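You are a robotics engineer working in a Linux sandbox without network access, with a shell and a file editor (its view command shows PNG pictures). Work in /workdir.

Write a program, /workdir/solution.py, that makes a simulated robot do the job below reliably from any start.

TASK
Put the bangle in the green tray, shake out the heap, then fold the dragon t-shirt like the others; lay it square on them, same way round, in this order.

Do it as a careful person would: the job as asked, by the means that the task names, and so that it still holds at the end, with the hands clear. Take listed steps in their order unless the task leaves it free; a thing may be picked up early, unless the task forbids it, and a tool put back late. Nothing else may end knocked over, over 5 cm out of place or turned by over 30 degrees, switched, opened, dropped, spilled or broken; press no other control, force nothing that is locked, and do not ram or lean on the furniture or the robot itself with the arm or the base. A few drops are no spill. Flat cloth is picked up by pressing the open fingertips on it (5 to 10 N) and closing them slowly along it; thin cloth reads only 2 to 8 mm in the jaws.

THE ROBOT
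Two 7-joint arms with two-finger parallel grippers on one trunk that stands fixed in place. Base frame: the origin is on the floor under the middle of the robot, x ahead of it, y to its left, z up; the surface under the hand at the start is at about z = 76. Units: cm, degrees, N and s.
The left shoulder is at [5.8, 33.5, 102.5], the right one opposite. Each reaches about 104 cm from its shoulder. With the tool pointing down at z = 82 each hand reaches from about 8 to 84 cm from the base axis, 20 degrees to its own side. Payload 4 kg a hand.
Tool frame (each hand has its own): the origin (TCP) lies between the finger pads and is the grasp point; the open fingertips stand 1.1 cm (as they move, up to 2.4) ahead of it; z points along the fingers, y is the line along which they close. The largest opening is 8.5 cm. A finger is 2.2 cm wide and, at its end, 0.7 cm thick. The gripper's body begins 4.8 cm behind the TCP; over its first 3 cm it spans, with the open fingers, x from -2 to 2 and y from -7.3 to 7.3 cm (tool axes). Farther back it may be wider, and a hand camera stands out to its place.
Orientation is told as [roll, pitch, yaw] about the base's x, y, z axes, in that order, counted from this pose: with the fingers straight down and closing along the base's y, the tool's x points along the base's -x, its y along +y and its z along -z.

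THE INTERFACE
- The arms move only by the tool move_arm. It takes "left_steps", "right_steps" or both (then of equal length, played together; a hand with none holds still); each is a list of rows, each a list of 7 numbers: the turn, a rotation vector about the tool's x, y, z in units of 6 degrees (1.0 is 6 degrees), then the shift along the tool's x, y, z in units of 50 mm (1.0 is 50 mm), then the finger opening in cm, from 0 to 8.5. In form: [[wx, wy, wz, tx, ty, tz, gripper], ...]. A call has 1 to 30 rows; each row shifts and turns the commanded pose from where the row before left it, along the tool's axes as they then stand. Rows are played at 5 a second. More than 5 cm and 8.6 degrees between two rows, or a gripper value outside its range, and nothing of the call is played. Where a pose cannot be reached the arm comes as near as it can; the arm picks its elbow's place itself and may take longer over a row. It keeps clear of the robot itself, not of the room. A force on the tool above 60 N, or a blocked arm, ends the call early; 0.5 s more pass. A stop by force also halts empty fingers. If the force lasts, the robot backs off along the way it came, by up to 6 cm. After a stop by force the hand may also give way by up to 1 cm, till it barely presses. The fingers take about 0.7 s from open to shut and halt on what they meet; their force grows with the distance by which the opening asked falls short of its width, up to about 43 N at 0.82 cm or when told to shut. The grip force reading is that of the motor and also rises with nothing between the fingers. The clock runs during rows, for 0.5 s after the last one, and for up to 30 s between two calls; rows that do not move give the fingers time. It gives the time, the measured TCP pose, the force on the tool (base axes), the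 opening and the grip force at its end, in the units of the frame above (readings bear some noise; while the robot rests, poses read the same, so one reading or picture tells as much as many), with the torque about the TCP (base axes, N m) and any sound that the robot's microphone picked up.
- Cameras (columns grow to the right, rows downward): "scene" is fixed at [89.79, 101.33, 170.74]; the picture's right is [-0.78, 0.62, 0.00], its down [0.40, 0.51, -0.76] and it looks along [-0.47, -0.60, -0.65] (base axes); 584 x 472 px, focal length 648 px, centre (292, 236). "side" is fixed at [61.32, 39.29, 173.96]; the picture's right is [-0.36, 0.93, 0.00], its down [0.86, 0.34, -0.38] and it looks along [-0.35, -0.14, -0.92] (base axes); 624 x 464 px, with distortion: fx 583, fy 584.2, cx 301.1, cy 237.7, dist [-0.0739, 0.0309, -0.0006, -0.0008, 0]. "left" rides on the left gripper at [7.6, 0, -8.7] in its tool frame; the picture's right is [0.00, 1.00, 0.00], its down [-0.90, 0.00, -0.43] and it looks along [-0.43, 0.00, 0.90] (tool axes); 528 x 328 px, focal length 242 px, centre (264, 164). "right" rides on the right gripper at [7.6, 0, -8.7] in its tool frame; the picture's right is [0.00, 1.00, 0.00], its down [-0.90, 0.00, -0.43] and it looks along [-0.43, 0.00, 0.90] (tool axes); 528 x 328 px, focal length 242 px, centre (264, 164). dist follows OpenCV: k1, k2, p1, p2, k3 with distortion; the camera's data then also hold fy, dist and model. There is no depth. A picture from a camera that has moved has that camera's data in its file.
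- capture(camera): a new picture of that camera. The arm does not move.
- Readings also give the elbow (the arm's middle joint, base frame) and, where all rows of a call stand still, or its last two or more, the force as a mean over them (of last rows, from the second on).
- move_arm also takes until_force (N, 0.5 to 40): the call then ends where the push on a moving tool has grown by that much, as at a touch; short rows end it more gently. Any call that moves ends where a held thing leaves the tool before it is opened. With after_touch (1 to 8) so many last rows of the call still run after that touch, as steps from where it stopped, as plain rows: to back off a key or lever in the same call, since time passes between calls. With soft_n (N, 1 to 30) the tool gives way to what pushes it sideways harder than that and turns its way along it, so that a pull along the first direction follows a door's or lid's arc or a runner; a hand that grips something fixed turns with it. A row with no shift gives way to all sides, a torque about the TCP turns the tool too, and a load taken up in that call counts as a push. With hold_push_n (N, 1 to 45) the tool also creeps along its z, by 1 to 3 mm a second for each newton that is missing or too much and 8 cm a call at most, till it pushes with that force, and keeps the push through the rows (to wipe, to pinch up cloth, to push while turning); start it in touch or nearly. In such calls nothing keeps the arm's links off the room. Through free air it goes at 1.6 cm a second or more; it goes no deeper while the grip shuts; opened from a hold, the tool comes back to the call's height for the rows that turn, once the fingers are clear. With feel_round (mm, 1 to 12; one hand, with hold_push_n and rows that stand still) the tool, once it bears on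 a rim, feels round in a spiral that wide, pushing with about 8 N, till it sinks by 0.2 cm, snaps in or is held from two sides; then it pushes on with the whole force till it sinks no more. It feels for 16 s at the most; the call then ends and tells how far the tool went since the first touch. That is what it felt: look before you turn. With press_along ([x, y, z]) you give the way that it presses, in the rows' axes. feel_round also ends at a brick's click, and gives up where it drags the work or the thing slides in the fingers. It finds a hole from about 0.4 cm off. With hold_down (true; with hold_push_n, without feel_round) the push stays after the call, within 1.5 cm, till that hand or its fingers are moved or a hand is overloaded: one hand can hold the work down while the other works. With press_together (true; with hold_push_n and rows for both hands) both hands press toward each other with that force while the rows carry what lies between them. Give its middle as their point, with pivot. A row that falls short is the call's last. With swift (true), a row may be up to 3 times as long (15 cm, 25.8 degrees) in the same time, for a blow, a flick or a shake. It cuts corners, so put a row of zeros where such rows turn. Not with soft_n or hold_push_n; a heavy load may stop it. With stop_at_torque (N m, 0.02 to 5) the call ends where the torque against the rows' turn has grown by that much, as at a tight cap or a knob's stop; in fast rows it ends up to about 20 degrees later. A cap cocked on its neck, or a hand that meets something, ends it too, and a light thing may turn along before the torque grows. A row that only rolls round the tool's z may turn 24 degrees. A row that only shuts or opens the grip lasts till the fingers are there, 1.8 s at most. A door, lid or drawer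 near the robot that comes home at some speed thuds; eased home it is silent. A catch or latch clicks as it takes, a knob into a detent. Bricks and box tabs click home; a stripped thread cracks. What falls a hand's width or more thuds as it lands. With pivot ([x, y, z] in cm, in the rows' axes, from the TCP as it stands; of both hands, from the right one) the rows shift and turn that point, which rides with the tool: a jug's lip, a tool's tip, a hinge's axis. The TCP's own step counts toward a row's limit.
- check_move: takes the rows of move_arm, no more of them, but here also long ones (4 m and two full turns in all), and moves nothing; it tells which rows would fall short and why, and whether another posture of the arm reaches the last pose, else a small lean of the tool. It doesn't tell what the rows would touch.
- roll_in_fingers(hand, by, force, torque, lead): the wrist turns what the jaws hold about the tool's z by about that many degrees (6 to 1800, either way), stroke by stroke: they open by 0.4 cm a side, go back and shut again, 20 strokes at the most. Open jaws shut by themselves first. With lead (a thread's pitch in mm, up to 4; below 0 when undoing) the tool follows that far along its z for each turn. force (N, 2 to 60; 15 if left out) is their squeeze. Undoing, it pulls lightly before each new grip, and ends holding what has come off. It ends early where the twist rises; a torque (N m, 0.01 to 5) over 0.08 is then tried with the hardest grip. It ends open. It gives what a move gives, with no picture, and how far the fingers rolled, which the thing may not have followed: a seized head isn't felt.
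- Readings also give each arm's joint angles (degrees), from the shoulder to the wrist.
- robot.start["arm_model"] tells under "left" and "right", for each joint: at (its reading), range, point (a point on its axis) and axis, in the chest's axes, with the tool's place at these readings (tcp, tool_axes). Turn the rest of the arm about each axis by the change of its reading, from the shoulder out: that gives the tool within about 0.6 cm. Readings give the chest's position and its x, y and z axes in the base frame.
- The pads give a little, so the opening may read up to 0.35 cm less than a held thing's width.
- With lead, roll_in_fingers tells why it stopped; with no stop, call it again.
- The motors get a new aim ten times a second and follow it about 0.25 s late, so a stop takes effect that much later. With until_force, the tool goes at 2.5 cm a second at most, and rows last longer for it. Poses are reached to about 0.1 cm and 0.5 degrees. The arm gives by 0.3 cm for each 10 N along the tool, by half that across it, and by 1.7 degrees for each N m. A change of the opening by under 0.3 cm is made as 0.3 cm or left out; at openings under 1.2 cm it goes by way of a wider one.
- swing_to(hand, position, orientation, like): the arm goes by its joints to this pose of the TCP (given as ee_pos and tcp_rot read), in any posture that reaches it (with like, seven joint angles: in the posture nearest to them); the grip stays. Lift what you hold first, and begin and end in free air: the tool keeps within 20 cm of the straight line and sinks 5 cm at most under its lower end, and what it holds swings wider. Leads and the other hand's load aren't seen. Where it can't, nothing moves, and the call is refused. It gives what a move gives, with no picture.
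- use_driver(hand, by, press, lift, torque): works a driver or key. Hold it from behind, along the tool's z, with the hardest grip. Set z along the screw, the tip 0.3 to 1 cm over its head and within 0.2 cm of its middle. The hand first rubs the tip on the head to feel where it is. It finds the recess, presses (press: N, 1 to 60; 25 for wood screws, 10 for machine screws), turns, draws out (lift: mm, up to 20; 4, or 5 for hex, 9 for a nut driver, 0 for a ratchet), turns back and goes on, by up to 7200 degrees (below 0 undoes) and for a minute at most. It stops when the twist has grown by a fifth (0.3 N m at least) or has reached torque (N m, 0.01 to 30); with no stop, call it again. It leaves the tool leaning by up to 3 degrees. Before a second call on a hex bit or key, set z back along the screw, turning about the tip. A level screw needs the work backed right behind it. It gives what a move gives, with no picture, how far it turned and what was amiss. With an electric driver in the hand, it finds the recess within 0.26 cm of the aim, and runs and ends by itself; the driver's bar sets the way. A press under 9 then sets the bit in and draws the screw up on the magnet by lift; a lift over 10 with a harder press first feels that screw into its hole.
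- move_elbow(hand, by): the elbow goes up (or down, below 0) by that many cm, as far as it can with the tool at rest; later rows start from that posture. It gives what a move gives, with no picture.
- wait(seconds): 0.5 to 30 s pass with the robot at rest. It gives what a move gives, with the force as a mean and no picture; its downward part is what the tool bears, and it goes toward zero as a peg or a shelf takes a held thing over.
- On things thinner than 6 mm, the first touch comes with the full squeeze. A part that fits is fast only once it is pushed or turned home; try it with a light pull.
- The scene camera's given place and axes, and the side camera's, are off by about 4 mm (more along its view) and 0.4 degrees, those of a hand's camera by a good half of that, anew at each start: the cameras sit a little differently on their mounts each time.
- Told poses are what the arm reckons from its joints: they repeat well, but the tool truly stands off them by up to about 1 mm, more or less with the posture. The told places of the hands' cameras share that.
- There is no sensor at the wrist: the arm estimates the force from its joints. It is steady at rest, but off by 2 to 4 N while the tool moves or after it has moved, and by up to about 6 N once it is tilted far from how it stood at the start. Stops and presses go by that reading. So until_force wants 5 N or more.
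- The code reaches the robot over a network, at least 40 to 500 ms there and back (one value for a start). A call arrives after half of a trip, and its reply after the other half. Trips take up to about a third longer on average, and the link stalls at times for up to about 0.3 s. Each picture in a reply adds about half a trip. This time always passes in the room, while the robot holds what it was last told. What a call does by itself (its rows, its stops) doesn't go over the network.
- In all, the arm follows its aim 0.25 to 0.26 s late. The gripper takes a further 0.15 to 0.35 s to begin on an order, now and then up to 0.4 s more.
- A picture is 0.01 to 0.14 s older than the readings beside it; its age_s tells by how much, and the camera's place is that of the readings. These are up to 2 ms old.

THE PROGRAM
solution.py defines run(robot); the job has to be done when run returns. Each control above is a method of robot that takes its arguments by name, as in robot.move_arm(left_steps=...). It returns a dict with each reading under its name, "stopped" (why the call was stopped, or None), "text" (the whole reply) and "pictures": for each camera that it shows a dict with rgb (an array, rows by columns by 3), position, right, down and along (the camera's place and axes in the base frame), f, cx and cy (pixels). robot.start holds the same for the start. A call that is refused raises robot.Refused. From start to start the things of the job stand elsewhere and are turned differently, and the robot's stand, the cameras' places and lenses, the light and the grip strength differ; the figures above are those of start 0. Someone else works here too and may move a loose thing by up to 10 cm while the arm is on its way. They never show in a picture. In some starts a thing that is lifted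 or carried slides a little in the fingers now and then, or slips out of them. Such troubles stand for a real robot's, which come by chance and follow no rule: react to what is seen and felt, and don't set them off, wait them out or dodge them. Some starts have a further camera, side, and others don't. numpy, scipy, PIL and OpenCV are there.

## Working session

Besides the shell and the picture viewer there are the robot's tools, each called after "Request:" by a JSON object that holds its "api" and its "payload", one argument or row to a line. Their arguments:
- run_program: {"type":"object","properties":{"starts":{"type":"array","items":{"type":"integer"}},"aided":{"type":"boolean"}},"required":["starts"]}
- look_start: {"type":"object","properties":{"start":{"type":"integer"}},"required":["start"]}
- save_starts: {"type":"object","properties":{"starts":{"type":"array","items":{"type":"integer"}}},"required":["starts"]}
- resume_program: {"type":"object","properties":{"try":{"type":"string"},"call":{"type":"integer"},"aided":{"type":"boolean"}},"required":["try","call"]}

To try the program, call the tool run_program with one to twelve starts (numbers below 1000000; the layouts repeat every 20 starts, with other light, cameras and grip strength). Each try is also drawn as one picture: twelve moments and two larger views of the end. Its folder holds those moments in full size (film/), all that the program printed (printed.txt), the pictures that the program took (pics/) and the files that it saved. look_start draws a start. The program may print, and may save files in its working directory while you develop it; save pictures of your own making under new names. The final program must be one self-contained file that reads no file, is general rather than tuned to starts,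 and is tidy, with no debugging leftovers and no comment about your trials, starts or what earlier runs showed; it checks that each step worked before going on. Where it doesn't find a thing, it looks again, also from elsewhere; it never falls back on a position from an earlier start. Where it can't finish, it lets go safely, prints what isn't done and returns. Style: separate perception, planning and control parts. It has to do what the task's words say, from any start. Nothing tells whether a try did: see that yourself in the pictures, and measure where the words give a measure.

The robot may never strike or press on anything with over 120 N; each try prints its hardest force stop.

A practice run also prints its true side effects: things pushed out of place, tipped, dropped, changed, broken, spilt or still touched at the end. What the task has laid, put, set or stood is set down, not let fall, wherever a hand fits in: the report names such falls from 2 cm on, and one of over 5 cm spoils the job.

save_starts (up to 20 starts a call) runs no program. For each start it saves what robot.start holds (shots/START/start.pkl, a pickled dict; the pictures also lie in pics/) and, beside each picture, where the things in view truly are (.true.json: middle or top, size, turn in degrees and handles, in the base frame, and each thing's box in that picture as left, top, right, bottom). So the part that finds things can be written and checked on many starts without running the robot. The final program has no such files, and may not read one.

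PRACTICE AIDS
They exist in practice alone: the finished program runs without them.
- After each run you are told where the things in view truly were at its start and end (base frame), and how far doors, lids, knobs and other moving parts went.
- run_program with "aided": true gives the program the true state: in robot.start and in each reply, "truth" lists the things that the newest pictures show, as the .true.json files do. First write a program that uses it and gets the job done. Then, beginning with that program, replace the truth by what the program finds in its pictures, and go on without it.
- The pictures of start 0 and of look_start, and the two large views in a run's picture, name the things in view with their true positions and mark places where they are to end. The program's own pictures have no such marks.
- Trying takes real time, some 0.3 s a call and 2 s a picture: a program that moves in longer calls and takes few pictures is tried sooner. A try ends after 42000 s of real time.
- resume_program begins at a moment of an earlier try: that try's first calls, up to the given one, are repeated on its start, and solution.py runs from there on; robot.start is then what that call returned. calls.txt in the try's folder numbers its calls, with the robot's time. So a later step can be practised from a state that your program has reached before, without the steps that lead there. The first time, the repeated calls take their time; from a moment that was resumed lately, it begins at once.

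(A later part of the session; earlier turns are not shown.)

```bash
cd /workdir; cat src/p3_control.py; cat src/p4_job.py
```

```text
# ------------------------------------------------------------------- control

READING_ZERO = Rotation.from_matrix(np.diag([-1.0, 1.0, -1.0]))
WIDE_OPEN, EMPTY_GAP = 8.5, 0.08


class Mishap(Exception):
    """A move or a grip failed in a way that a new try may mend."""


class Arms:
    """Moves the hands by poses of their fingertips."""

    def __init__(self, robot):
        self.robot, self.reading, self.floor = robot, robot.start, None
        self.opening = {hand: min(self.gap(hand), WIDE_OPEN) for hand in HANDS}

    def gap(self, hand):
        return self.reading[f"{hand}_finger_gap"]

    def push(self, hand):
        return self.reading[f"{hand}_force"][2]

    def holds(self, hand):
        return self.opening[hand] == 0 and self.gap(hand) > EMPTY_GAP

    def rotation(self, hand):
        return Rotation.from_euler("xyz", self.reading[f"{hand}_tcp_rot"], degrees=True) * READING_ZERO

    def pose(self, hand):
        fingers = self.rotation(hand).apply([0, 0, 1])
        lean = np.degrees(np.arccos(np.clip(-fingers[2], -1, 1))) * unit(bearing(fingers))
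        yaw = bearing((FINGERS_DOWN * attitude(0, lean).inv() * self.rotation(hand)).apply([1, 0, 0]))
        point = self.reading[f"{hand}_ee_pos"] + TCP_TO_TIP * fingers
        radial = bearing(outward(hand, point))
        return Pose(point, radial + wrap(yaw - radial), lean)

    def picture(self, hand):
        return self.robot.capture(camera=hand)["pictures"][hand]

    def swing(self, hand, pose):
        """Goes to a pose by the joints, into the posture with the elbow up and the wrist unwound."""
        rotation = attitude(pose.yaw, pose.lean)
        base = bearing(outward(hand, pose.point)) * (1 if hand == "right" else -1)
        self.reading = self.robot.swing_to(
            hand=hand, position=(pose.point - rotation.apply([0, 0, TCP_TO_TIP])).tolist(),
            orientation=(rotation * READING_ZERO).as_euler("xyz", degrees=True).tolist(), like=[float(base), 15, 0, 40, 0, 100, 0])

    def play(self, steps, **options):
        """Plays (fingertip point, rotation, opening) steps, one a row."""
        stride = 2.97 if options.get("swift") else 0.99
        for first in range(0, len(next(iter(steps.values()))), 30):
            rows = {f"{hand}_steps": self.rows(hand, path[first:first + 30], stride) for hand, path in steps.items()}
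            self.reading = self.robot.move_arm(**rows, **options)
            self.opening.update({hand: rows[f"{hand}_steps"][-1][6] for hand in steps})
            if self.reading["stopped"]:
                if "until_force" in options:
                    return
                raise Mishap(self.reading["stopped"])
        if any(norm(self.pose(hand).point - path[-1][0]) > 2.5 for hand, path in steps.items()):
            raise Mishap("a hand fell short")

    def rows(self, hand, path, stride):
        point, rotation, rows = np.array(self.reading[f"{hand}_ee_pos"]), self.rotation(hand), []
        for tip, aim, opening in path:
            turn = (rotation.inv() * aim).as_rotvec(degrees=True)
            shift = rotation.inv().apply(tip - aim.apply([0, 0, TCP_TO_TIP]) - point)
            turn, shift = turn / max(1, norm(turn) / (8.6 * stride)), shift / max(1, norm(shift) / (5 * stride))
            rows.append([*(turn / 6).tolist(), *(shift / 5).tolist(), float(opening)])
            point, rotation = point + rotation.apply(shift), rotation * Rotation.from_rotvec(turn, degrees=True)
        return rows

    def above_floor(self, points, rotations, opening):
        if self.floor is None:
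            return points
        gripper = points[..., None, :] + sag(rotations, opening)
        lacking = (lookup(self.floor, gripper) + 0.5 - gripper[..., 2]).max(-1)
        return points + np.multiply.outer(np.maximum(lacking, 0), [0, 0, 1])

    def move(self, routes, opening=None, speed=23.0, **options):
        """Takes hands through equally many poses each, at so many cm a second."""
        legs = len(next(iter(routes.values())))
        traces = {hand: trace(hand, [self.pose(hand), *routes.get(hand, [self.pose(hand)] * legs)]) for hand in HANDS}
        keep_apart(traces)
        paths, time = {}, 1e-6
        for hand in routes:
            points, yaws, leans = traces[hand]
            rotations = attitude(yaws, leans)
            points = self.above_floor(points, rotations, self.opening[hand] if opening is None else opening)
            turns = np.degrees((rotations[:-1].inv() * rotations[1:]).magnitude())
            time = np.maximum(time, np.maximum(norm(np.diff(points, axis=0)) / speed, turns / max(40, 1.7 * speed)))
            paths[hand] = points, rotations
        time = np.r_[0, np.cumsum(time)]
        beats = np.linspace(0, time[-1], int(np.ceil(5 * time[-1])) + 1)[1:]
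        self.play({hand: [(np.array([np.interp(beat, time, column) for column in points.T]), rotation,
                           self.opening[hand] if opening is None else opening)
                          for beat, rotation in zip(beats, Slerp(time, rotations)(beats))]
                   for hand, (points, rotations) in paths.items()}, **({"swift": True} if speed > 24 else {}), **options)

    def set_fingers(self, hands, opening):
        self.play({hand: [(self.pose(hand).point, self.rotation(hand), opening)] for hand in hands})

    def touching(self, hand, point, opening, lift):
        """The step that has the lowest corner of the fingers that far over a point."""
        rotation = self.rotation(hand)
        return point + [0, 0, lift - sag(rotation, opening)[:4, 2].min()], rotation, opening

    def pinch(self, grips, opening=4.5, thickness=0.1):
        """Presses the open fingertips on the cloth and shuts them along it."""
        self.move({hand: [grip.moved(up=12), grip.moved(up=4)] for hand, grip in grips.items()}, opening, speed=45)
        for _ in range(2):
            free = {hand: self.push(hand) for hand in grips}
            self.play({hand: [self.touching(hand, grip.point, opening, thickness + lift) for lift in (1.5, 0.4, -0.2)]
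                       for hand, grip in grips.items()})
            lifts = {hand: thickness - 0.2 + np.clip(0.03 * (self.push(hand) - free[hand] - 8), -0.3, 1.5) for hand in grips}
            self.play({hand: [self.touching(hand, grip.point, share * opening, lifts[hand]) for share in (1, 0.75, 0.5, 0.27, 0)]
                       for hand, grip in grips.items()})
            grips = {hand: grip for hand, grip in grips.items() if not self.holds(hand)}
            if not grips:
                return
            opening, thickness = opening + 2, thickness - 0.2
            self.move({hand: [grip.moved(up=3)] for hand, grip in grips.items()})
            self.set_fingers(grips, opening)
        raise Mishap("the fingers came up empty")

    def check_hold(self, hands):
        if not all(self.holds(hand) for hand in hands):
            raise Mishap("the cloth slipped out")

    def stretch(self, by):
        """Moves the hands apart till the cloth between them pulls; gives the span."""
        apart = unit(bearing(self.pose("left").point - self.pose("right").point)) * by / 2
        self.move({"left": [self.pose("left").moved(apart)], "right": [self.pose("right").moved(-apart)]}, speed=2.5, until_force=5.5)
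        self.check_hold(HANDS)
        return norm(self.pose("left").point - self.pose("right").point)

    def shake(self, hands, heading, angle):
        """Flicks the hands from their wrists, three times."""
        steps = {}
        for hand in hands:
            tip, rotation = self.pose(hand).point, self.rotation(hand)
            flicked = Rotation.from_rotvec([*(angle * unit(heading - 90)), 0], degrees=True) * rotation
            out = tip + flicked.apply([0, 0, WRIST_TO_TIP]) - rotation.apply([0, 0, WRIST_TO_TIP])
            steps[hand] = 3 * (2 * [(out, flicked, 0)] + 2 * [(tip, rotation, 0)])
        self.play(steps, swift=True)
        self.check_hold(hands)

    def release(self, hands, stroke=(0, 0), opening=3.5):
        """Opens the fingers, strokes the pinched edge down with them and lifts them off."""
        steps = {}
        for hand in hands:
            rotation = self.rotation(hand)
            tip = self.above_floor(self.pose(hand).point, rotation, opening)
            shares = ((0, 0), (0.35, 0), (0.7, 0), (1, 0.3), (1, 2.5), (1, 6)) if any(stroke) else ((0, 0), (0, 2.5), (0, 6))
            steps[hand] = [(tip + [*(share * np.array(stroke)), up], rotation, opening) for share, up in shares]
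        self.play(steps)


# ------------------------------------------------------------------- the job

LOOKOUT = {"left": viewpoint(60, 30, 148), "right": viewpoint(31, -4, 147)}
RIGHT_ASIDE = Pose(np.array([40, -45, 122.0]), 0)


class Job:
    def __init__(self, robot):
        self.arms = Arms(robot)
        self.table = self.room = self.pile = None

    def look(self):
        left, right = (self.arms.pose(hand).point for hand in HANDS)
        if left[1] - right[1] < 20:
            self.arms.move({"left": [over((max(left[0], 36), max(left[1] + 15, 15)), 22)],
                            "right": [over((right[0], min(right[1], -5)), 30)]}, speed=50)
        self.arms.move({hand: [pose] for hand, pose in LOOKOUT.items()}, WIDE_OPEN, speed=50)
        return [self.arms.picture(hand) for hand in HANDS]

    def see_shirt(self):
        return self.table.shirt(self.look())

    def search(self, finder, name, near=None):
        """Looks for a small thing from close by, if its place is roughly known, then from farther off."""
        views = [] if near is None else [Pose(np.array([*near, TABLE + height]), 0) for height in (12, 32)]
        for pose in views + [viewpoint(x, y, 140) for x, y in ((32, 42), (50, 30), (26, 60))]:
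            self.arms.move({"left": [pose]}, WIDE_OPEN, speed=40)
            found = finder(self.arms.picture("left"))
            if found is not None:
                return found
        raise GiveUp(f"the {name} is not to be seen")

    def put_bangle_away(self):
        for hand in ("right", "left"):
            self.arms.swing(hand, LOOKOUT[hand])
        tray = self.search(find_tray, "tray")
        bangle = self.search(find_bangle, "bangle")
        for _ in range(7):
            bangle = self.search(find_bangle, "bangle", bangle)
            if norm(bangle - tray.mean(0)) < 2.3:
                return
            try:
                self.carry_bangle(bangle, tray)
            except Mishap:
                self.arms.release(["left"], opening=2)
            self.arms.move({"left": [self.arms.pose("left").moved(up=8)]})
            tray = self.search(find_tray, "tray")
            bangle = self.search(find_bangle, "bangle")
        raise GiveUp("the bangle would not go into the tray")

    def carry_bangle(self, bangle, tray):
        """Takes the bangle by its wall and sets it down in the middle of the tray."""
        arms = self.arms
        yaw = wrap(bearing(tray.mean(0) - bangle), 180)
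        wall = 3.35 * unit(yaw + 90)
        arms.move({"left": [over(bangle + wall, 3.5, yaw)]}, 4, speed=40)
        arms.move({"left": [over(bangle + wall, 0.4)]}, until_force=8)
        if arms.pose("left").point[2] > TABLE + 1.2:
            raise Mishap("the fingers met something")
        arms.set_fingers(["left"], 0)
        arms.move({"left": [over(bangle + wall, 3.9)]}, speed=10)
        for _ in range(4):
            arms.check_hold(["left"])
            aim = tray.mean(0)
            arms.move({"left": [over(aim + wall, 3.9)]}, speed=15)
            tray = follow_tray(arms.picture("left"), tray)
            if norm(tray.mean(0) - aim) < 1:
                break
        arms.move({"left": [over(tray.mean(0) + wall, 1.0)]}, until_force=6)
        arms.release(["left"], opening=1.8)

    def survey(self):
        pictures = self.look()
        self.table = Table(pictures)
        self.room = Room(self.table)
        self.arms.floor = self.room.floor
        self.measure_pile(GRID[self.table.heap].mean(0), pictures[1])

    def measure_pile(self, near, picture):
        self.pile = find_pile(picture, PILE_TOP - 0.5, near)
        if self.pile is None:
            raise GiveUp("the pile is not to be seen")
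        self.pile.length += 1.0
        self.pile.width += 0.4

    def look_at_pile(self):
        x, y = self.pile.middle
        self.arms.move({"left": [LOOKOUT["left"]], "right": [viewpoint(x - 3, y + 2, 138)]}, WIDE_OPEN, speed=50)
        return self.arms.picture("right")

    def take_heap(self, sight):
        """Takes the top of the heap with the left hand, going deeper till the fingers catch cloth."""
        top = sight.inside(GRID[filled(hull(sight.cloth))].mean(0))
        yaw = bearing(top - SHOULDER["left"][:2])
        for height in (8, 4, 0.5):
            self.arms.move({"left": [over(top, 18, yaw), over(top, height)], "right": [RIGHT_ASIDE] * 2}, WIDE_OPEN, speed=40)
            self.arms.set_fingers(["left"], 0)
            if self.arms.holds("left"):
                return
        raise Mishap("the heap gave no hold")

    def take_end(self, sight, place):
        inward = bearing(GRID[sight.cloth & (norm(GRID - place) < 10)].mean(0) - place)
        grip = grip_pose("left", place, inward)
        if grip is None or not self.room.is_clear(place):
            self.take_heap(sight)
            return False
        self.arms.move({"left": [grip.moved(up=14)], "right": [RIGHT_ASIDE]}, 5, speed=45)
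        self.arms.pinch({"left": grip}, 5)
        return True

    def draw_out(self):
        """Lifts what the left hand holds, shakes it and lays it in a line; gives the way the hand went."""
        line, start = self.room.for_line(), self.arms.pose("left").point[:2]
        top, end = line.place((0, -78)), line.place((0, 0))
        self.arms.move({"left": [over(start, 20), over(top, 82, -40)]}, speed=35)
        self.arms.shake(["left"], bearing(top - SHOULDER["left"][:2]), -16)
        self.arms.move({"left": [over(line.place((0, -35)), 35), over(end, 1, -40)]}, speed=30)
        self.arms.release(["left"], opening=5)
        return line.heading

    def hang_up(self, grips, frame, middle, height):
        """Pinches two places, hangs the shirt between the hands across a frame and shakes it; gives the span."""
        self.arms.pinch(grips)
        between = (grips["left"].point - grips["right"].point)[:2]
        turn, half = wrap(frame.heading + 90 - bearing(between)), norm(between) / 2 - 4
        routes = {}
        for hand, side in zip(HANDS, (1, -1)):
            start, end = grips[hand].point[:2], frame.place(np.add(middle, (side * half, 0)))
            routes[hand] = [over(start + 0.15 * (end - start), 14), over(end, height, grips[hand].yaw + turn)]
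        self.arms.move(routes, speed=32)
        span = self.arms.stretch(13) - 1.5
        self.arms.move({hand: [over(frame.place(np.add(middle, (side * span / 2, 0))), height)] for hand, side in zip(HANDS, (1, -1))})
        self.arms.shake(HANDS, frame.heading, 12)
        return span

    def spread(self, sight, heading):
        """Lays the shirt out by the two ends of its line; gives the way the hands went."""
        ends = sight.end(heading), sight.end(heading + 180)
        grips = {hand: grip_pose(hand, end, heading) for hand, end in zip(HANDS, ends)}
        if not all(grips.values()) or not all(map(self.room.is_clear, ends)) or norm(ends[0] - ends[1]) < 40:
            raise Mishap("the ends cannot be taken")
        frame = self.room.for_spread(norm(ends[0] - ends[1]))
        back = hanging_room(frame, (36, -36), -52)
        span = self.hang_up(grips, frame, (0, back), 56)
        self.arms.move({hand: [over(frame.place((side * span / 2, ahead)), height) for ahead, height in ((back + 2, 48), (-10, 7), (0, 1))]
                        for hand, side in zip(HANDS, (1, -1))})
        self.arms.release(HANDS, opening=5)
        return frame.heading

    def lay_by_side(self, grips, face_down):
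        """Lays the shirt out flat by one side; if that puts it face down, the held side is then turned in."""
        shirt = self.room.for_shirt(self.pile.width)
        frame = Shirt(shirt.place((0, SHOULDER_HOLD[1])), shirt.heading + 90)
        back = hanging_room(frame, (55, 0), -40)
        span = self.hang_up(grips, frame, (27, back), 65)
        crease, routes = self.pile.width / 2, {}
        for hand, left, out in (("left", span, HEM_HOLD[0]), ("right", 0, SHOULDER_HOLD[0])):
            way = [(max(out - 58, back + 2), 58), (out - 14, 13), (out - 1, 4 if face_down else 1)]
            if face_down:
                way += [(crease + 3, 8.5), (crease - 5, 7), (2 * crease - out, 1.2)]
            routes[hand] = [over(frame.place((left, ahead)), height) for ahead, height in way]
        self.arms.move({hand: route[:3] for hand, route in routes.items()})
        if face_down:
            self.arms.move({hand: route[3:] for hand, route in routes.items()}, speed=16)
        self.arms.release(HANDS, (-3 if face_down else 0) * unit(frame.heading))
        return frame.heading

    def put_down(self):
        """Lays whatever the hands still hold on the free table and lets go."""
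        holding = [hand for hand in HANDS if self.arms.holds(hand)]
        if self.room and any(self.arms.pose(hand).point[2] > TABLE + 9 for hand in holding):
            frame = self.room.for_spread(60)
            places = {hand: frame.place((side * 15, -15)) for hand, side in zip(HANDS, (1, -1))}
            self.arms.move({hand: [over(places[hand], self.arms.pose(hand).point[2] - TABLE), over(places[hand], 4)]
                            if hand in holding else [over(SHOULDER[hand][:2] + [40, 0], 40)] * 2 for hand in HANDS})
        self.arms.release(HANDS)

    def open_out(self):
        """Shakes and lays the shirt till it lies face down with its far side turned in."""
        heading, last = None, "heap"
        for _ in range(16):
            sight = self.see_shirt()
            shirt = ShirtFit(sight).best() if last != "line" and area(sight.cloth) > 1500 else None
            known = shirt is not None and shirt.misfit < 0.16
            if known and first_flap_lies_well(shirt, self.pile.width):
                return shirt, sight
            side = known and side_holds(shirt, sight, self.room)
            corners = [free_hold(shirt, sight, HEM_HOLD * [u, 1]) for u in (1, -1)] if known else []
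            corners = [place for place in corners if place is not None and grip_pose("left", place, 0)]
            try:
                if side:
                    heading, last = self.lay_by_side(*side), "laid"
                elif last == "line":
                    heading, last = self.spread(sight, heading), "laid"
                elif last == "heap" and not corners:
                    self.take_heap(sight)
                    heading, last = self.draw_out(), "laid"
                else:
                    by_corner = self.take_end(sight, corners[0] if corners else sight.end(heading + 180))
                    heading, last = self.draw_out(), "line" if by_corner else "laid"
            except Mishap:
                self.put_down()
                last = "heap"
        raise GiveUp("the shirt would not lie flat")

    def fold_near_side(self, shirt, sight):
        """Turns the near side in, parallel to the far crease; gives the long strip."""
        normal, offset = -unit(shirt.flap), self.pile.width - shirt.crease
        inward = unit(shirt.heading + 90 - shirt.flap)
        line = shirt.place(normal * offset) @ inward
        choices = {"left": [HEM_HOLD + [0, up] for up in (0, 3, 6, 9)], "right": np.linspace(SLEEVE_HOLD, (22, 58), 6)}
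        grips, routes = {}, {}
        for hand in HANDS:
            places = [sight.inside(shirt.place(point * [-1, 1])) for point in choices[hand]]
            place = next(filter(self.room.is_clear, places), None)
            grips[hand] = place is not None and grip_pose(hand, place, shirt.heading)
            if not grips[hand]:
                raise Mishap("the near side cannot be taken")
            radius = line - place @ inward
            routes[hand] = [over(place + inward * radius * (1 - np.cos(angle)), 1.2 + 0.75 * radius * np.sin(angle))
                            for angle in np.radians((30, 60, 90, 120, 150, 180))]
        self.arms.pinch(grips)
        self.arms.move(routes, speed=18)
        self.arms.check_hold(HANDS)
        self.arms.release(HANDS, 3 * inward)
        return self.see_stack(shirt.heading)

    def see_stack(self, heading):
        sight = self.see_shirt()
        return box_round(opened(sight.cloth, 2), heading), sight

    def corner_grips(self, stack, sight, along, yaws):
        """Grips on the two corners at one end of a stack, with the left hand nearer to the robot."""
        places = [sight.inside(stack.place(along, side * (stack.width / 2 - CORNER_INSET)), 1.8) for side in (1, -1)]
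        grips = {hand: grip_pose(hand, place, yaw) for hand, place, yaw in zip(HANDS, sorted(places, key=lambda p: p[0]), yaws)}
        if not all(grips.values()):
            raise Mishap("a corner is out of reach")
        return grips

    def carry(self, grips, stack, way, speed):
        """Takes two held corners through (along, height) stations on a stack's middle line."""
        between = (grips["left"].point - grips["right"].point)[:2]
        turn = wrap(stack.heading + 90 - bearing(between))
        self.arms.move({hand: [grips[hand].moved(up=4)] + [over(stack.place(along, side * norm(between) / 2), height, grips[hand].yaw + turn)
                                                           for along, height in way]
                        for hand, side in zip(HANDS, (1, -1))}, speed=speed)
        self.arms.check_hold(HANDS)

    def fold_across(self, strip, sight):
        """Lifts the strip by its shoulders and lays it back over its own lower end."""
        packet = self.room.for_packet(strip, self.pile)
        grips = self.corner_grips(strip, sight, strip.length - 3, 2 * [strip.heading + 90])
        self.arms.pinch(grips, thickness=0.3)
        top = packet.length - 3
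        self.carry(grips, packet, [(22, 38), (10, 52), (0, top + 2), (0.55 * top, 0.6 * top), (top, 1.3)], 20)
        self.arms.release(HANDS, 3.5 * unit(packet.heading))
        return self.see_stack(packet.heading)

    def lay_on_pile(self, packet, sight):
        """Draws the packet onto the pile by its folded end."""
        self.measure_pile(self.pile.middle, self.look_at_pile())
        grips = self.corner_grips(packet, sight, 2.3, (packet.heading, packet.heading + 90))
        self.arms.pinch(grips, thickness=0.6)
        height = PILE_TOP - TABLE
        self.carry(grips, self.pile, [(self.pile.length, height + 7), (12, height + 4), (2.3, height + 1)], 14)
        self.arms.release(HANDS)
        self.look()
        self.look_at_pile()

    def fold_shirt(self):
        self.survey()
        for _ in range(3):
            try:
                strip, sight = self.fold_near_side(*self.open_out())
                self.lay_on_pile(*self.fold_across(strip, sight))
                return
            except Mishap:
                self.put_down()
        raise GiveUp("the folds would not come out neatly")


def run(robot):
    job = Job(robot)
    steps = [("the bangle is not in the tray", job.put_bangle_away), ("the t-shirt is not folded on the pile", job.fold_shirt)]
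    for done, (_, step) in enumerate(steps):
        try:
            step()
        except (GiveUp, Mishap, robot.Refused) as reason:
            print(f"Not done ({reason}):", "; ".join(text for text, _ in steps[done:]))
            return
```

```bash
cd /workdir; cat dev/hooks.py; cat dev/mock.py; cat dev/mock_steps.py; cat dev/brief.py; cat dev/c.sh; cat dev/build.sh; cat dev/looks.py dev/t_dec.py dev/gridv.py dev/view.py dev/mont.py; ls runs; nproc; free -g
```

```text
# ======== DEV HOOKS (not part of the final program)
import json as _json, time as _time, sys as _sys, traceback as _tb
CAP = 260
class _Cut(BaseException): pass
def _L(*a):
    with open('log.txt', 'a') as f: print(*a, file=f)
def _tag():
    f = _sys._getframe(2); names = []
    while f:
        if type(f.f_locals.get('self')).__name__ in ('Job', 'Arms') and f.f_code.co_name not in ('play', 'picture', 'move', 'fold_shirt', 'look', 'see_shirt', 'see_stack', '<listcomp>'): names.append(f.f_code.co_name)
        f = f.f_back
    return '.'.join(names[::-1])
class _Robot:
    def __init__(s, r): s.r = r; s.start = r.start; s.Refused = r.Refused; s.t0 = _time.time(); s.n = 0; s.meta = {}; s.t = 0; s.t1 = None; s.last = {}
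    def note(s, r, tag, n=''):
        s.n += 1; s.last = r; dt = r['time_s'] - s.t; s.t = r['time_s']
        _L(f"{s.n} [{_time.time()-s.t0:.0f}] t={s.t:.1f} +{dt:.1f} {tag} {n}", *[f"{h[0]}{np.round(r[h+'_ee_pos'],1).tolist()} F{np.round(r[h+'_force']).astype(int).tolist()} g{r[h+'_finger_gap']} q{np.round(r[h+'_joint angles']).astype(int).tolist()}".replace(', ', ',') for h in HANDS], r['stopped'] or '', *[l for l in r['text'].split('\n') if not l.startswith(('left_', 'right_', 'time_s', 'chest')) and 'allow a turn' not in l])
        return r
    def move_arm(s, **k):
        tag = _tag(); r = s.note(s.r.move_arm(**k), tag, len(k.get('left_steps') or k.get('right_steps')))
        if tag.endswith(EXTRA):
            for cam in ('scene', 'left', 'right'): s.save(cam, 'x.' + tag)
        return r
    def swing_to(s, **k): return s.note(s.r.swing_to(**k), _tag())
    def wait(s, **k): return s.note(s.r.wait(**k), _tag())
    def __getattr__(s, n): return getattr(s.r, n)
    def save(s, cam, tag):
        r = s.r.capture(camera=cam); s.n += 1
        _L(f"{s.n} cap {cam} {tag}", *[(t['own_corners'], t['lies_open']) for t in r.get('truth', []) if 'dragon' in t['name'] and cam == 'right'])
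        p = dict(r['pictures'][cam]); cv2.imwrite(f'c{s.n:03d}_{cam}_{tag}.png', p.pop('rgb')[..., ::-1])
        s.meta[s.n] = dict(cam=cam, tag=tag, pic=p, truth=r.get('truth'), t=s.t)
        _json.dump(s.meta, open('meta.json', 'w'), default=lambda a: a.tolist()); return r
    def capture(s, camera):
        tag = _tag(); r = s.save(camera, tag)
        if tag == 'open_out' and camera == 'right':
            s.t1 = s.t1 or s.t
            if s.t - s.t1 > CAP: raise _Cut()
        return r
EXTRA = ('hang_up.shake', 'fold_across.pinch_', 'carry', 'fold_near_side', 'lay_by_side')
def _logged(owner, name):
    f = getattr(owner, name) if owner else globals()[name]
    def g(*a, **k):
        r = f(*a, **k)
        with np.printoptions(precision=1, suppress=True, legacy='1.25'): _L('  >', name, str(r[0] if name == 'see_stack' else r)[:400])
        return r
    setattr(owner, name, g) if owner else globals().__setitem__(name, g)
for _o, _n in ((ShirtFit, 'best'), (Room, 'best_frame'), (None, 'side_holds'), (None, 'box_round'), (None, 'find_bangle'), (None, 'follow_tray')): _logged(_o, _n)
Mishap.__init__ = lambda s, *a: (_L('  ! Mishap', *a), Exception.__init__(s, *a))[1]
_run = run
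def run(robot):
    try: _run(_Robot(robot))
    except _Cut: print('cut')
    except Exception: _L(_tb.format_exc()); print(_tb.format_exc()[-300:])
"""kinematic dry run: no cloth, catches code errors, unreachable rows and arms that come near each other"""
import sys,os; os.environ['OMP_NUM_THREADS']='1'; sys.path.insert(0,'/workdir/dev')
from ik import ik,K,to_rpy,rpy,Rot,pickle,json,np,HANDS,reach
from view import S,load
def tag():
    f=sys._getframe(2); names=[]
    while f:
        if type(f.f_locals.get('self')).__name__ in ('Job','Arms') and f.f_code.co_name not in ('play','move','fold_shirt'): names.append(f.f_code.co_name)
        f=f.f_back
    return '.'.join(names[::-1])
class Mock:
    class Refused(Exception): pass
    def __init__(s,n):
        s.start=pickle.load(open(f'/workdir/shots/{n}/start.pkl','rb')); s.out=[]
        s.q={h:np.array(s.start[h+'_joint angles']) for h in HANDS}; s.g={h:8.5 for h in HANDS}; s.t=0
    def read(s):
        r=dict(stopped=None,text='',time_s=s.t,pictures={})
        for h in HANDS:
            p,R,P,_=K[h].fk(s.q[h]); r.update({h+'_ee_pos':p.round(2).tolist(),h+'_tcp_rot':to_rpy(R).round(1).tolist(),h+'_force':[0,0,0],h+'_finger_gap':max(s.g[h],.5),h+'_joint angles':s.q[h].round(1).tolist(),h+'_grip_force':0,h+'_elbow':P[3].tolist()})
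        return r
    def pts(s,h):
        p,R,P,_=K[h].fk(s.q[h]); c=[P[0],P[1],P[3],P[5],p-6*R[:,2]]
        return np.vstack([np.linspace(a,b,9) for a,b in zip(c,c[1:])])
    def swing_to(s,hand,position,orientation,like):
        s.q[hand],e,a,_=reach(hand,position,rpy(*orientation),np.array(like,float)); s.t+=8; return s.read()
    def move_arm(s,left_steps=None,right_steps=None,swift=False,**kw):
        rows={h:r for h,r in zip(HANDS,(left_steps,right_steps)) if r}; n=len(next(iter(rows.values()))); assert n<=30
        st={h:list(K[h].fk(s.q[h])[:2]) for h in rows}; worst=(0,); gap=99
        for k in range(n):
            for h in rows:
                r=np.array(rows[h][k]); m=3 if swift else 1; p,R=st[h]
                assert np.linalg.norm(r[:3])*6<=8.6*m and np.linalg.norm(r[3:6])<=m and 0<=r[6]<=8.5,r
                p=p+R@r[3:6]*5; R=R@Rot.from_rotvec(r[:3]*6,degrees=True).as_matrix(); s.g[h]=r[6]; st[h]=[p,R]
                s.q[h],e,a,_=ik(h,p,R,s.q[h],15)
                if e>.5 or a>2: worst=max(worst,(round(e+a/4,1),h,k,n,p.round().tolist(),s.q[h].round().tolist()))
            gap=min(gap,S.norm(s.pts('left')[:,None]-s.pts('right')).min())
        s.t+=n*.2+.7
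        if worst[0]: s.out.append(f'  SHORT {tag()} {worst}')
        if gap<14: s.out.append(f'  NEAR {tag()} {gap:.1f}')
        return s.read()
    def wait(s,seconds): s.t+=seconds; return s.read()
    def capture(s,camera): s.t+=.3; return dict(pictures={camera:s.start['pictures'][camera]},stopped=None,text='')
def world(n):
    r=f'/workdir/runs/00{5+n//10}_start{n}'; P=load(r,'ref'); T=S.Table(P)
    tr={t['name']:t for p in P for t in p['meta']['truth']}
    T.taken&=S.norm(S.GRID-tr['bangle']['centre'][:2])>7; t=tr['bangle tray']; tray=S.Stack(np.array(t['top'][:2]),t['yaw'],15,15).corners()
    T.taken=S.opened(T.taken,1)|S.filled(tray); T.first[0].seen|=S.GRID[...,0]<100
    return T,S.find_pile(load(r,'pile')[0],79.6,S.GRID[T.heap].mean(0)),np.array(tr['bangle']['centre'][:2]),tray
def sight(*polys):
    m=S.filled(*[p for p in polys if len(p)]); return S.Sight(m,m&False,m|True)
def main(n):
    m=Mock(n); job=S.Job(m); T,pile,b,tray=world(n); A=job.arms
    exec(open('/workdir/dev/mock_steps.py').read(),dict(globals(),**locals()))
    return f'{n} t={m.t:.0f}\n'+''.join(o+'\n' for o in m.out)
def safe(n):
    try: return main(n)
    except Exception: import traceback; return f'{n} '+traceback.format_exc()[-500:]
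if __name__=='__main__':
    from multiprocessing import Pool
    print(*Pool(os.cpu_count()).map(safe,[int(a) for a in sys.argv[1:]] or range(20)),sep='')
for h in HANDS: A.swing(h,S.LOOKOUT[h])
job.search(lambda p:1,'x'); job.search(lambda p:1,'x',b); S.follow_tray=lambda p,c:c; job.carry_bangle(b,tray); job.search(lambda p:1,'x'); job.look()
job.table,job.room,job.pile=T,S.Room(T),pile; A.floor=job.room.floor; job.measure_pile=lambda *a:None; R=job.room
job.take_heap(sight(S.hull(T.heap))); hd=job.draw_out(); job.look()
g=sight(R.for_line().place([(3,1),(15,-45),(3,-76),(-3,-76),(-15,-45),(-3,1)]))
job.take_end(g,g.end(hd+180)); job.draw_out(); job.look(); job.spread(g,hd); job.look()
f=R.for_spread(66); d=S.bearing(np.array([33+24,50.])); sh=S.Shirt(np.zeros(2),f.heading-90-(90-d),d-90); sh.crease=np.array([-24,2])@S.unit(sh.flap)
for side in (1,-1):
    sh=S.Shirt(np.zeros(2),f.heading-90-side*(90-d),(d-90) if side>0 else 180-(d+90)); sh.crease=np.array([-24*side,2])@S.unit(sh.flap); sh.hem=f.place((35,0))-sh.place((-24*side,2))
    g=sight(*sh.parts()); hold=S.side_holds(sh,g,R)
    if hold: break
if not hold:
    m.out.append('  no side hold'); sh=R.for_shirt(28.4); hold=S.side_holds(sh,sight(*sh.parts()),R)
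job.lay_by_side(hold[0],True); job.look()
sh=R.for_shirt(pile.width); sh.crease=pile.width/2; st=S.Stack(sh.place((0,32.5)),sh.heading,65,pile.width)
job.see_shirt=lambda:(job.look(),sight(st.corners()))[1]
strip,g=job.fold_near_side(sh,sight(*sh.parts())); st=R.for_packet(strip,pile)
job.lay_on_pile(*job.fold_across(strip,g))
import sys,re,glob
def brief(d):
    out=[];last=None
    for l in open(d+'/log.txt'):
        l=l.rstrip()
        m=re.match(r'(\d+) \[(\d+)\] t=([\d.]+) \S+ (\S+)',l)
        if m:
            t=m[4].replace('open_out','').strip('.').split('.')[0]; wall=m[2]
            if t and t!=last: out.append(f'{t}@{m[1]}')
            last=t
        elif '! Mishap' in l: out.append('!'+l.split('Mishap')[1].strip()[:40].replace(' ','_'))
        elif '> best ' in l: out.append('fit(%.3f,%s)'%(float(re.search(r'misfit=(?:np.float\d+\()?([\d.]+)',l)[1]),'up' if 'face_up=True' in l else 'dn'))
        elif l.startswith('  # '): out.append('<'+l[4:]+'>')
    print(d.split('start')[1],f'[{int(wall)//60}min]',*out)
for d in sorted(glob.glob(f'/workdir/runs/{sys.argv[1]}_start*'),key=lambda d:int(d.split('start')[1])):
    if len(sys.argv)<3 or d.split('start')[1] in sys.argv[2:]: brief(d)
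#!/bin/sh
# c.sh RUN START FROM TO : log lines of calls FROM..TO
awk -v a=$3 -v b=$4 '/^[0-9]+ /{n=$1} n>=a&&n<=b' /workdir/runs/$1_start$2/log.txt | grep -v 'cap \(left\|scene\)' | sed 's/np.float[0-9]*//g; s/array//g; s/\([0-9]\.[0-9][0-9]\)[0-9]*/\1/g; s/ \[[0-9]*\] t=[0-9.]*//; s/open_out\.//; s/, /,/g; s/,flap=0.0,crease=99.0.*//' | (if [ -z "$Q" ]; then sed 's/ q\[[^]]*\]//g'; else cat; fi) | cut -c1-${W:-260}
#!/bin/sh
cd /workdir; if [ "$1" = final ]; then cat src/p*.py > solution.py; else cat src/p*.py dev/hooks.py $1 > solution.py; fi; python3 -c "import ast;ast.parse(open('solution.py').read())"; wc -l solution.py
"""looks.py RUN START[:from[-to]] ... : top-view maps of every look"""
from view import *
import re
def pics(run):
    M=json.load(open(f'{run}/meta.json')); out={}
    for n,m in M.items():
        p={k:np.array(v) if isinstance(v,list) else v for k,v in m['pic'].items()}
        p['rgb']=cv2.imread(f"{run}/c{int(n):03d}_{m['cam']}_{m['tag']}.png")[...,::-1].copy(); p['meta']=m; p['n']=int(n); out[int(n)]=p
    return out
def looks(run):
    P=pics(run); return {n:[p,P[n+1]] for n,p in P.items() if p['meta']['cam']=='left' and n+1 in P and P[n+1]['meta']['cam']=='right' and not p['meta']['tag'].startswith('x.')}
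def truth(P,name='dragon'):
    return next((t for p in P for t in p['meta']['truth'] or [] if name in t['name']),None)
def sel(args):
    for a in args:
        s,_,r=a.partition(':'); lo,_,hi=r.partition('-'); yield s,int(lo or 0),int(hi or 9999)
if __name__=='__main__':
    ims=[];lab=[]
    for s,lo,hi in sel(sys.argv[3:]):
        for n,P in looks(f'/workdir/runs/{sys.argv[1]}_start{s}').items():
            if lo<=n<=hi:
                im=rgbmap(P); t=truth(P)
                for c,col in zip(t['own_corners'] if t else [],((255,0,0),(0,0,255),(0,140,255),(255,200,0))): dot(im,c,col,3)
                ims.append(up(im)[:,20:400]); lab.append(f'{s}:{n}')
    mont(ims,int(sys.argv[2]),'/workdir/tmp/m.png',min(1750//int(sys.argv[2]),570),lab)
from looks import *
from multiprocessing import Pool
def one(a):
    s,lo,hi=a; out=[]; L=looks(f'/workdir/runs/{sys.argv[1]}_start{s}'); T=S.Table(L[min(L)]); R=S.Room(T)
    for n,P in L.items():
        if not lo<=n<=hi: continue
        g=T.shirt(P); im=rgbmap(P); t=truth(P); outline(im,T.taken,(255,255,0)); outline(im,g.cloth,(0,160,0)); l=f'{s}:{n} A{S.area(g.cloth):.0f}'
        if t['lies_open']>.42:
            sh=S.ShirtFit(g).best(); l+=' %.3f %s f%.0f c%.0f'%(sh.misfit,'up' if sh.face_up else 'dn',S.wrap(sh.flap),sh.crease)
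            for p,c in zip(sh.parts(),((255,0,0),(0,0,255))):
                if len(p): poly(im,p,c)
            h=S.side_holds(sh,g,R)
            for q in h[0].values() if h else []: cv2.circle(im,tuple(map(int,S.cells(q.point))),7,(0,0,0),1)
        for c,col in zip(t['own_corners'] if t else [],((255,0,0),(0,0,255),(0,140,255),(255,200,0))): dot(im,c,col,2)
        out.append((up(im)[:270,20:380],l))
    return out
o=sum(Pool(2).map(one,list(sel(sys.argv[3:]))),[])
mont([a for a,b in o],int(sys.argv[2]),'/workdir/tmp/m.png',min(1750//int(sys.argv[2]),570),[b for a,b in o])
from looks import *
def framed(P,origin,heading,ur=(-40,40),vr=(-5,72),k=7,z=76.4,grid=True):
    """picture in the frame (left, ahead): ahead is up"""
    u=np.arange(ur[1],ur[0],-1/k); v=np.arange(vr[1],vr[0],-1/k); W=S.Shirt(np.array(origin,float),heading).place(np.stack(np.meshgrid(u,v),-1))
    acc=0;ws=1e-30
    for p in P:
        r=np.dstack([W,np.full(W.shape[:2],z)])-p['position']; a=r@p['along']; px=[(p[c]+p['f']*(r@p[x])/a).astype(np.float32) for c,x in(('cx','right'),('cy','down'))]
        w=S.lookup(S.TopView(p,z).seen*1.0,W)**8/(400+S.norm(W-p['position'][:2])**2)**8
        acc=acc+w[...,None]*cv2.remap(p['rgb'],*px,cv2.INTER_CUBIC); ws=ws+w[...,None]
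    im=np.ascontiguousarray((acc/ws).clip(0,255).astype(np.uint8)[...,::-1]); to=lambda q:np.round((np.array([ur[1],vr[1]])-np.array(q))*k).astype(np.int32)
    if grid:
        for a in range(-60,61,5):
            for b in range(-60,81,5): cv2.circle(im,tuple(map(int,to((a,b)))),2 if a%10==0 and b%10==0 else 1,(255,0,0) if a and b else (0,0,255),-1)
    return im,to
if __name__=='__main__':
    ims=[]
    for s,n in((5,81),(2,105),(5,121),(2,87),(5,103),(12,115)):
        P=looks(f'/workdir/runs/007_start{s}')[n]; t=truth(P); c=np.array(t['own_corners'])[:,:2]; o=c[:2].mean(0); nk=np.array(t['neck'][:2])
        if len(ims)>2: hd=S.box_round(S.filled(np.array([c[1],c[2],c[2]+.01])),0).heading if 0 else {2:-113.5,5:-110,12:-85.5}[s]; o=nk-62*S.unit(hd)
        else: hd=S.bearing(nk-o)
        im,to=framed(P,o,hd); cv2.polylines(im,[to(S.OUTLINE)],True,(0,150,0),1); ims.append(im)
    mont(ims,3,'/workdir/tmp/m.png')
import sys,json,cv2,numpy as np,time
sys.path.insert(0,'/workdir/dev'); from mont import mont; from ortho import load
def src(*parts):
    import types,glob
    m=types.ModuleType('S'); sys.modules['S']=m
    exec(compile(''.join(open(f).read() for f in sorted(glob.glob('/workdir/src/p*.py'))),'S','exec'),m.__dict__); return m
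S=src()
def rgbmap(pics,z=76.3):
    V=[S.TopView(p,z) for p in pics]; W=[v.seen/(400+S.norm(S.GRID-v.camera[:2])**2)**4 for v in V]
    return np.ascontiguousarray((sum(w[...,None]*(np.exp(v.colour)-8) for v,w in zip(V,W))/(sum(W)[...,None]+1e-30)).clip(0,255).astype(np.uint8)[...,::-1])
def outline(im,m,c): cv2.drawContours(im,cv2.findContours(m.astype(np.uint8),cv2.RETR_LIST,cv2.CHAIN_APPROX_NONE)[0],-1,c,1)
def poly(im,P,c): cv2.polylines(im,[S.cells(P)],True,c,1)
def dot(im,p,c,r=2): cv2.circle(im,tuple(map(int,S.cells(p))),r,c,-1)
def up(im): return np.ascontiguousarray(im[::-1,::-1])
import cv2, numpy as np, sys
def mont(files, cols, out, w=None, labels=None):
    ims=[cv2.imread(f) if isinstance(f,str) else f for f in files]
    if w: ims=[cv2.resize(i,(w,int(i.shape[0]*w/i.shape[1])),interpolation=cv2.INTER_AREA) for i in ims]
    H=max(i.shape[0] for i in ims); W=max(i.shape[1] for i in ims)
    rows=(len(ims)+cols-1)//cols
    M=np.zeros((rows*H,cols*W,3),np.uint8)
    for k,i in enumerate(ims):
        r,c=divmod(k,cols); i=i.copy()
        if i.ndim==2: i=cv2.cvtColor(i,cv2.COLOR_GRAY2BGR)
        if labels: cv2.putText(i,str(labels[k]),(4,18),0,0.55,(0,0,0),3); cv2.putText(i,str(labels[k]),(4,18),0,0.55,(0,255,255),1)
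        M[r*H:r*H+i.shape[0],c*W:c*W+i.shape[1]]=i
    cv2.imwrite(out,M)
if __name__=='__main__':
    out=sys.argv[1]; cols=int(sys.argv[2]); w=int(sys.argv[3]); fs=sys.argv[4:]
    mont(fs,cols,out,w or None,['/'.join(f.split('/')[-3:]) for f in fs])
002_start0
003_start1
003_start12
003_start13
003_start18
003_start2
003_start6
003_start7
003_start8
004_start0
004_start1
004_start10
004_start11
004_start14
004_start16
004_start19
004_start2
004_start3
004_start5
004_start6
004_start7
005_start0
005_start1
005_start2
005_start3
005_start4
005_start5
005_start6
005_start7
005_start8
005_start9
006_start10
006_start11
006_start12
006_start13
006_start14
006_start15
006_start16
006_start17
006_start18
006_start19
007_start0
007_start1
007_start10
007_start12
007_start16
007_start18
007_start19
007_start2
007_start3
007_start5
007_start7
007_start8
2
               total        used        free      shared  buff/cache   available
Mem:               3           0           3           0           0           3
Swap:              0           0           0
```

View /workdir/start0/pics/000_scene.png

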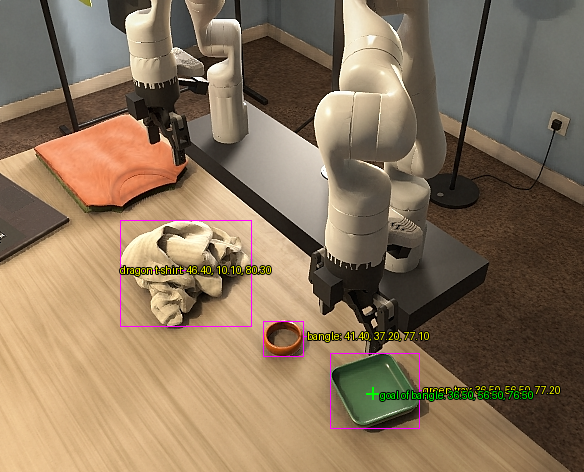

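```bash
cd /workdir/dev; python3 gridv.py
```

```text
(no output)
```

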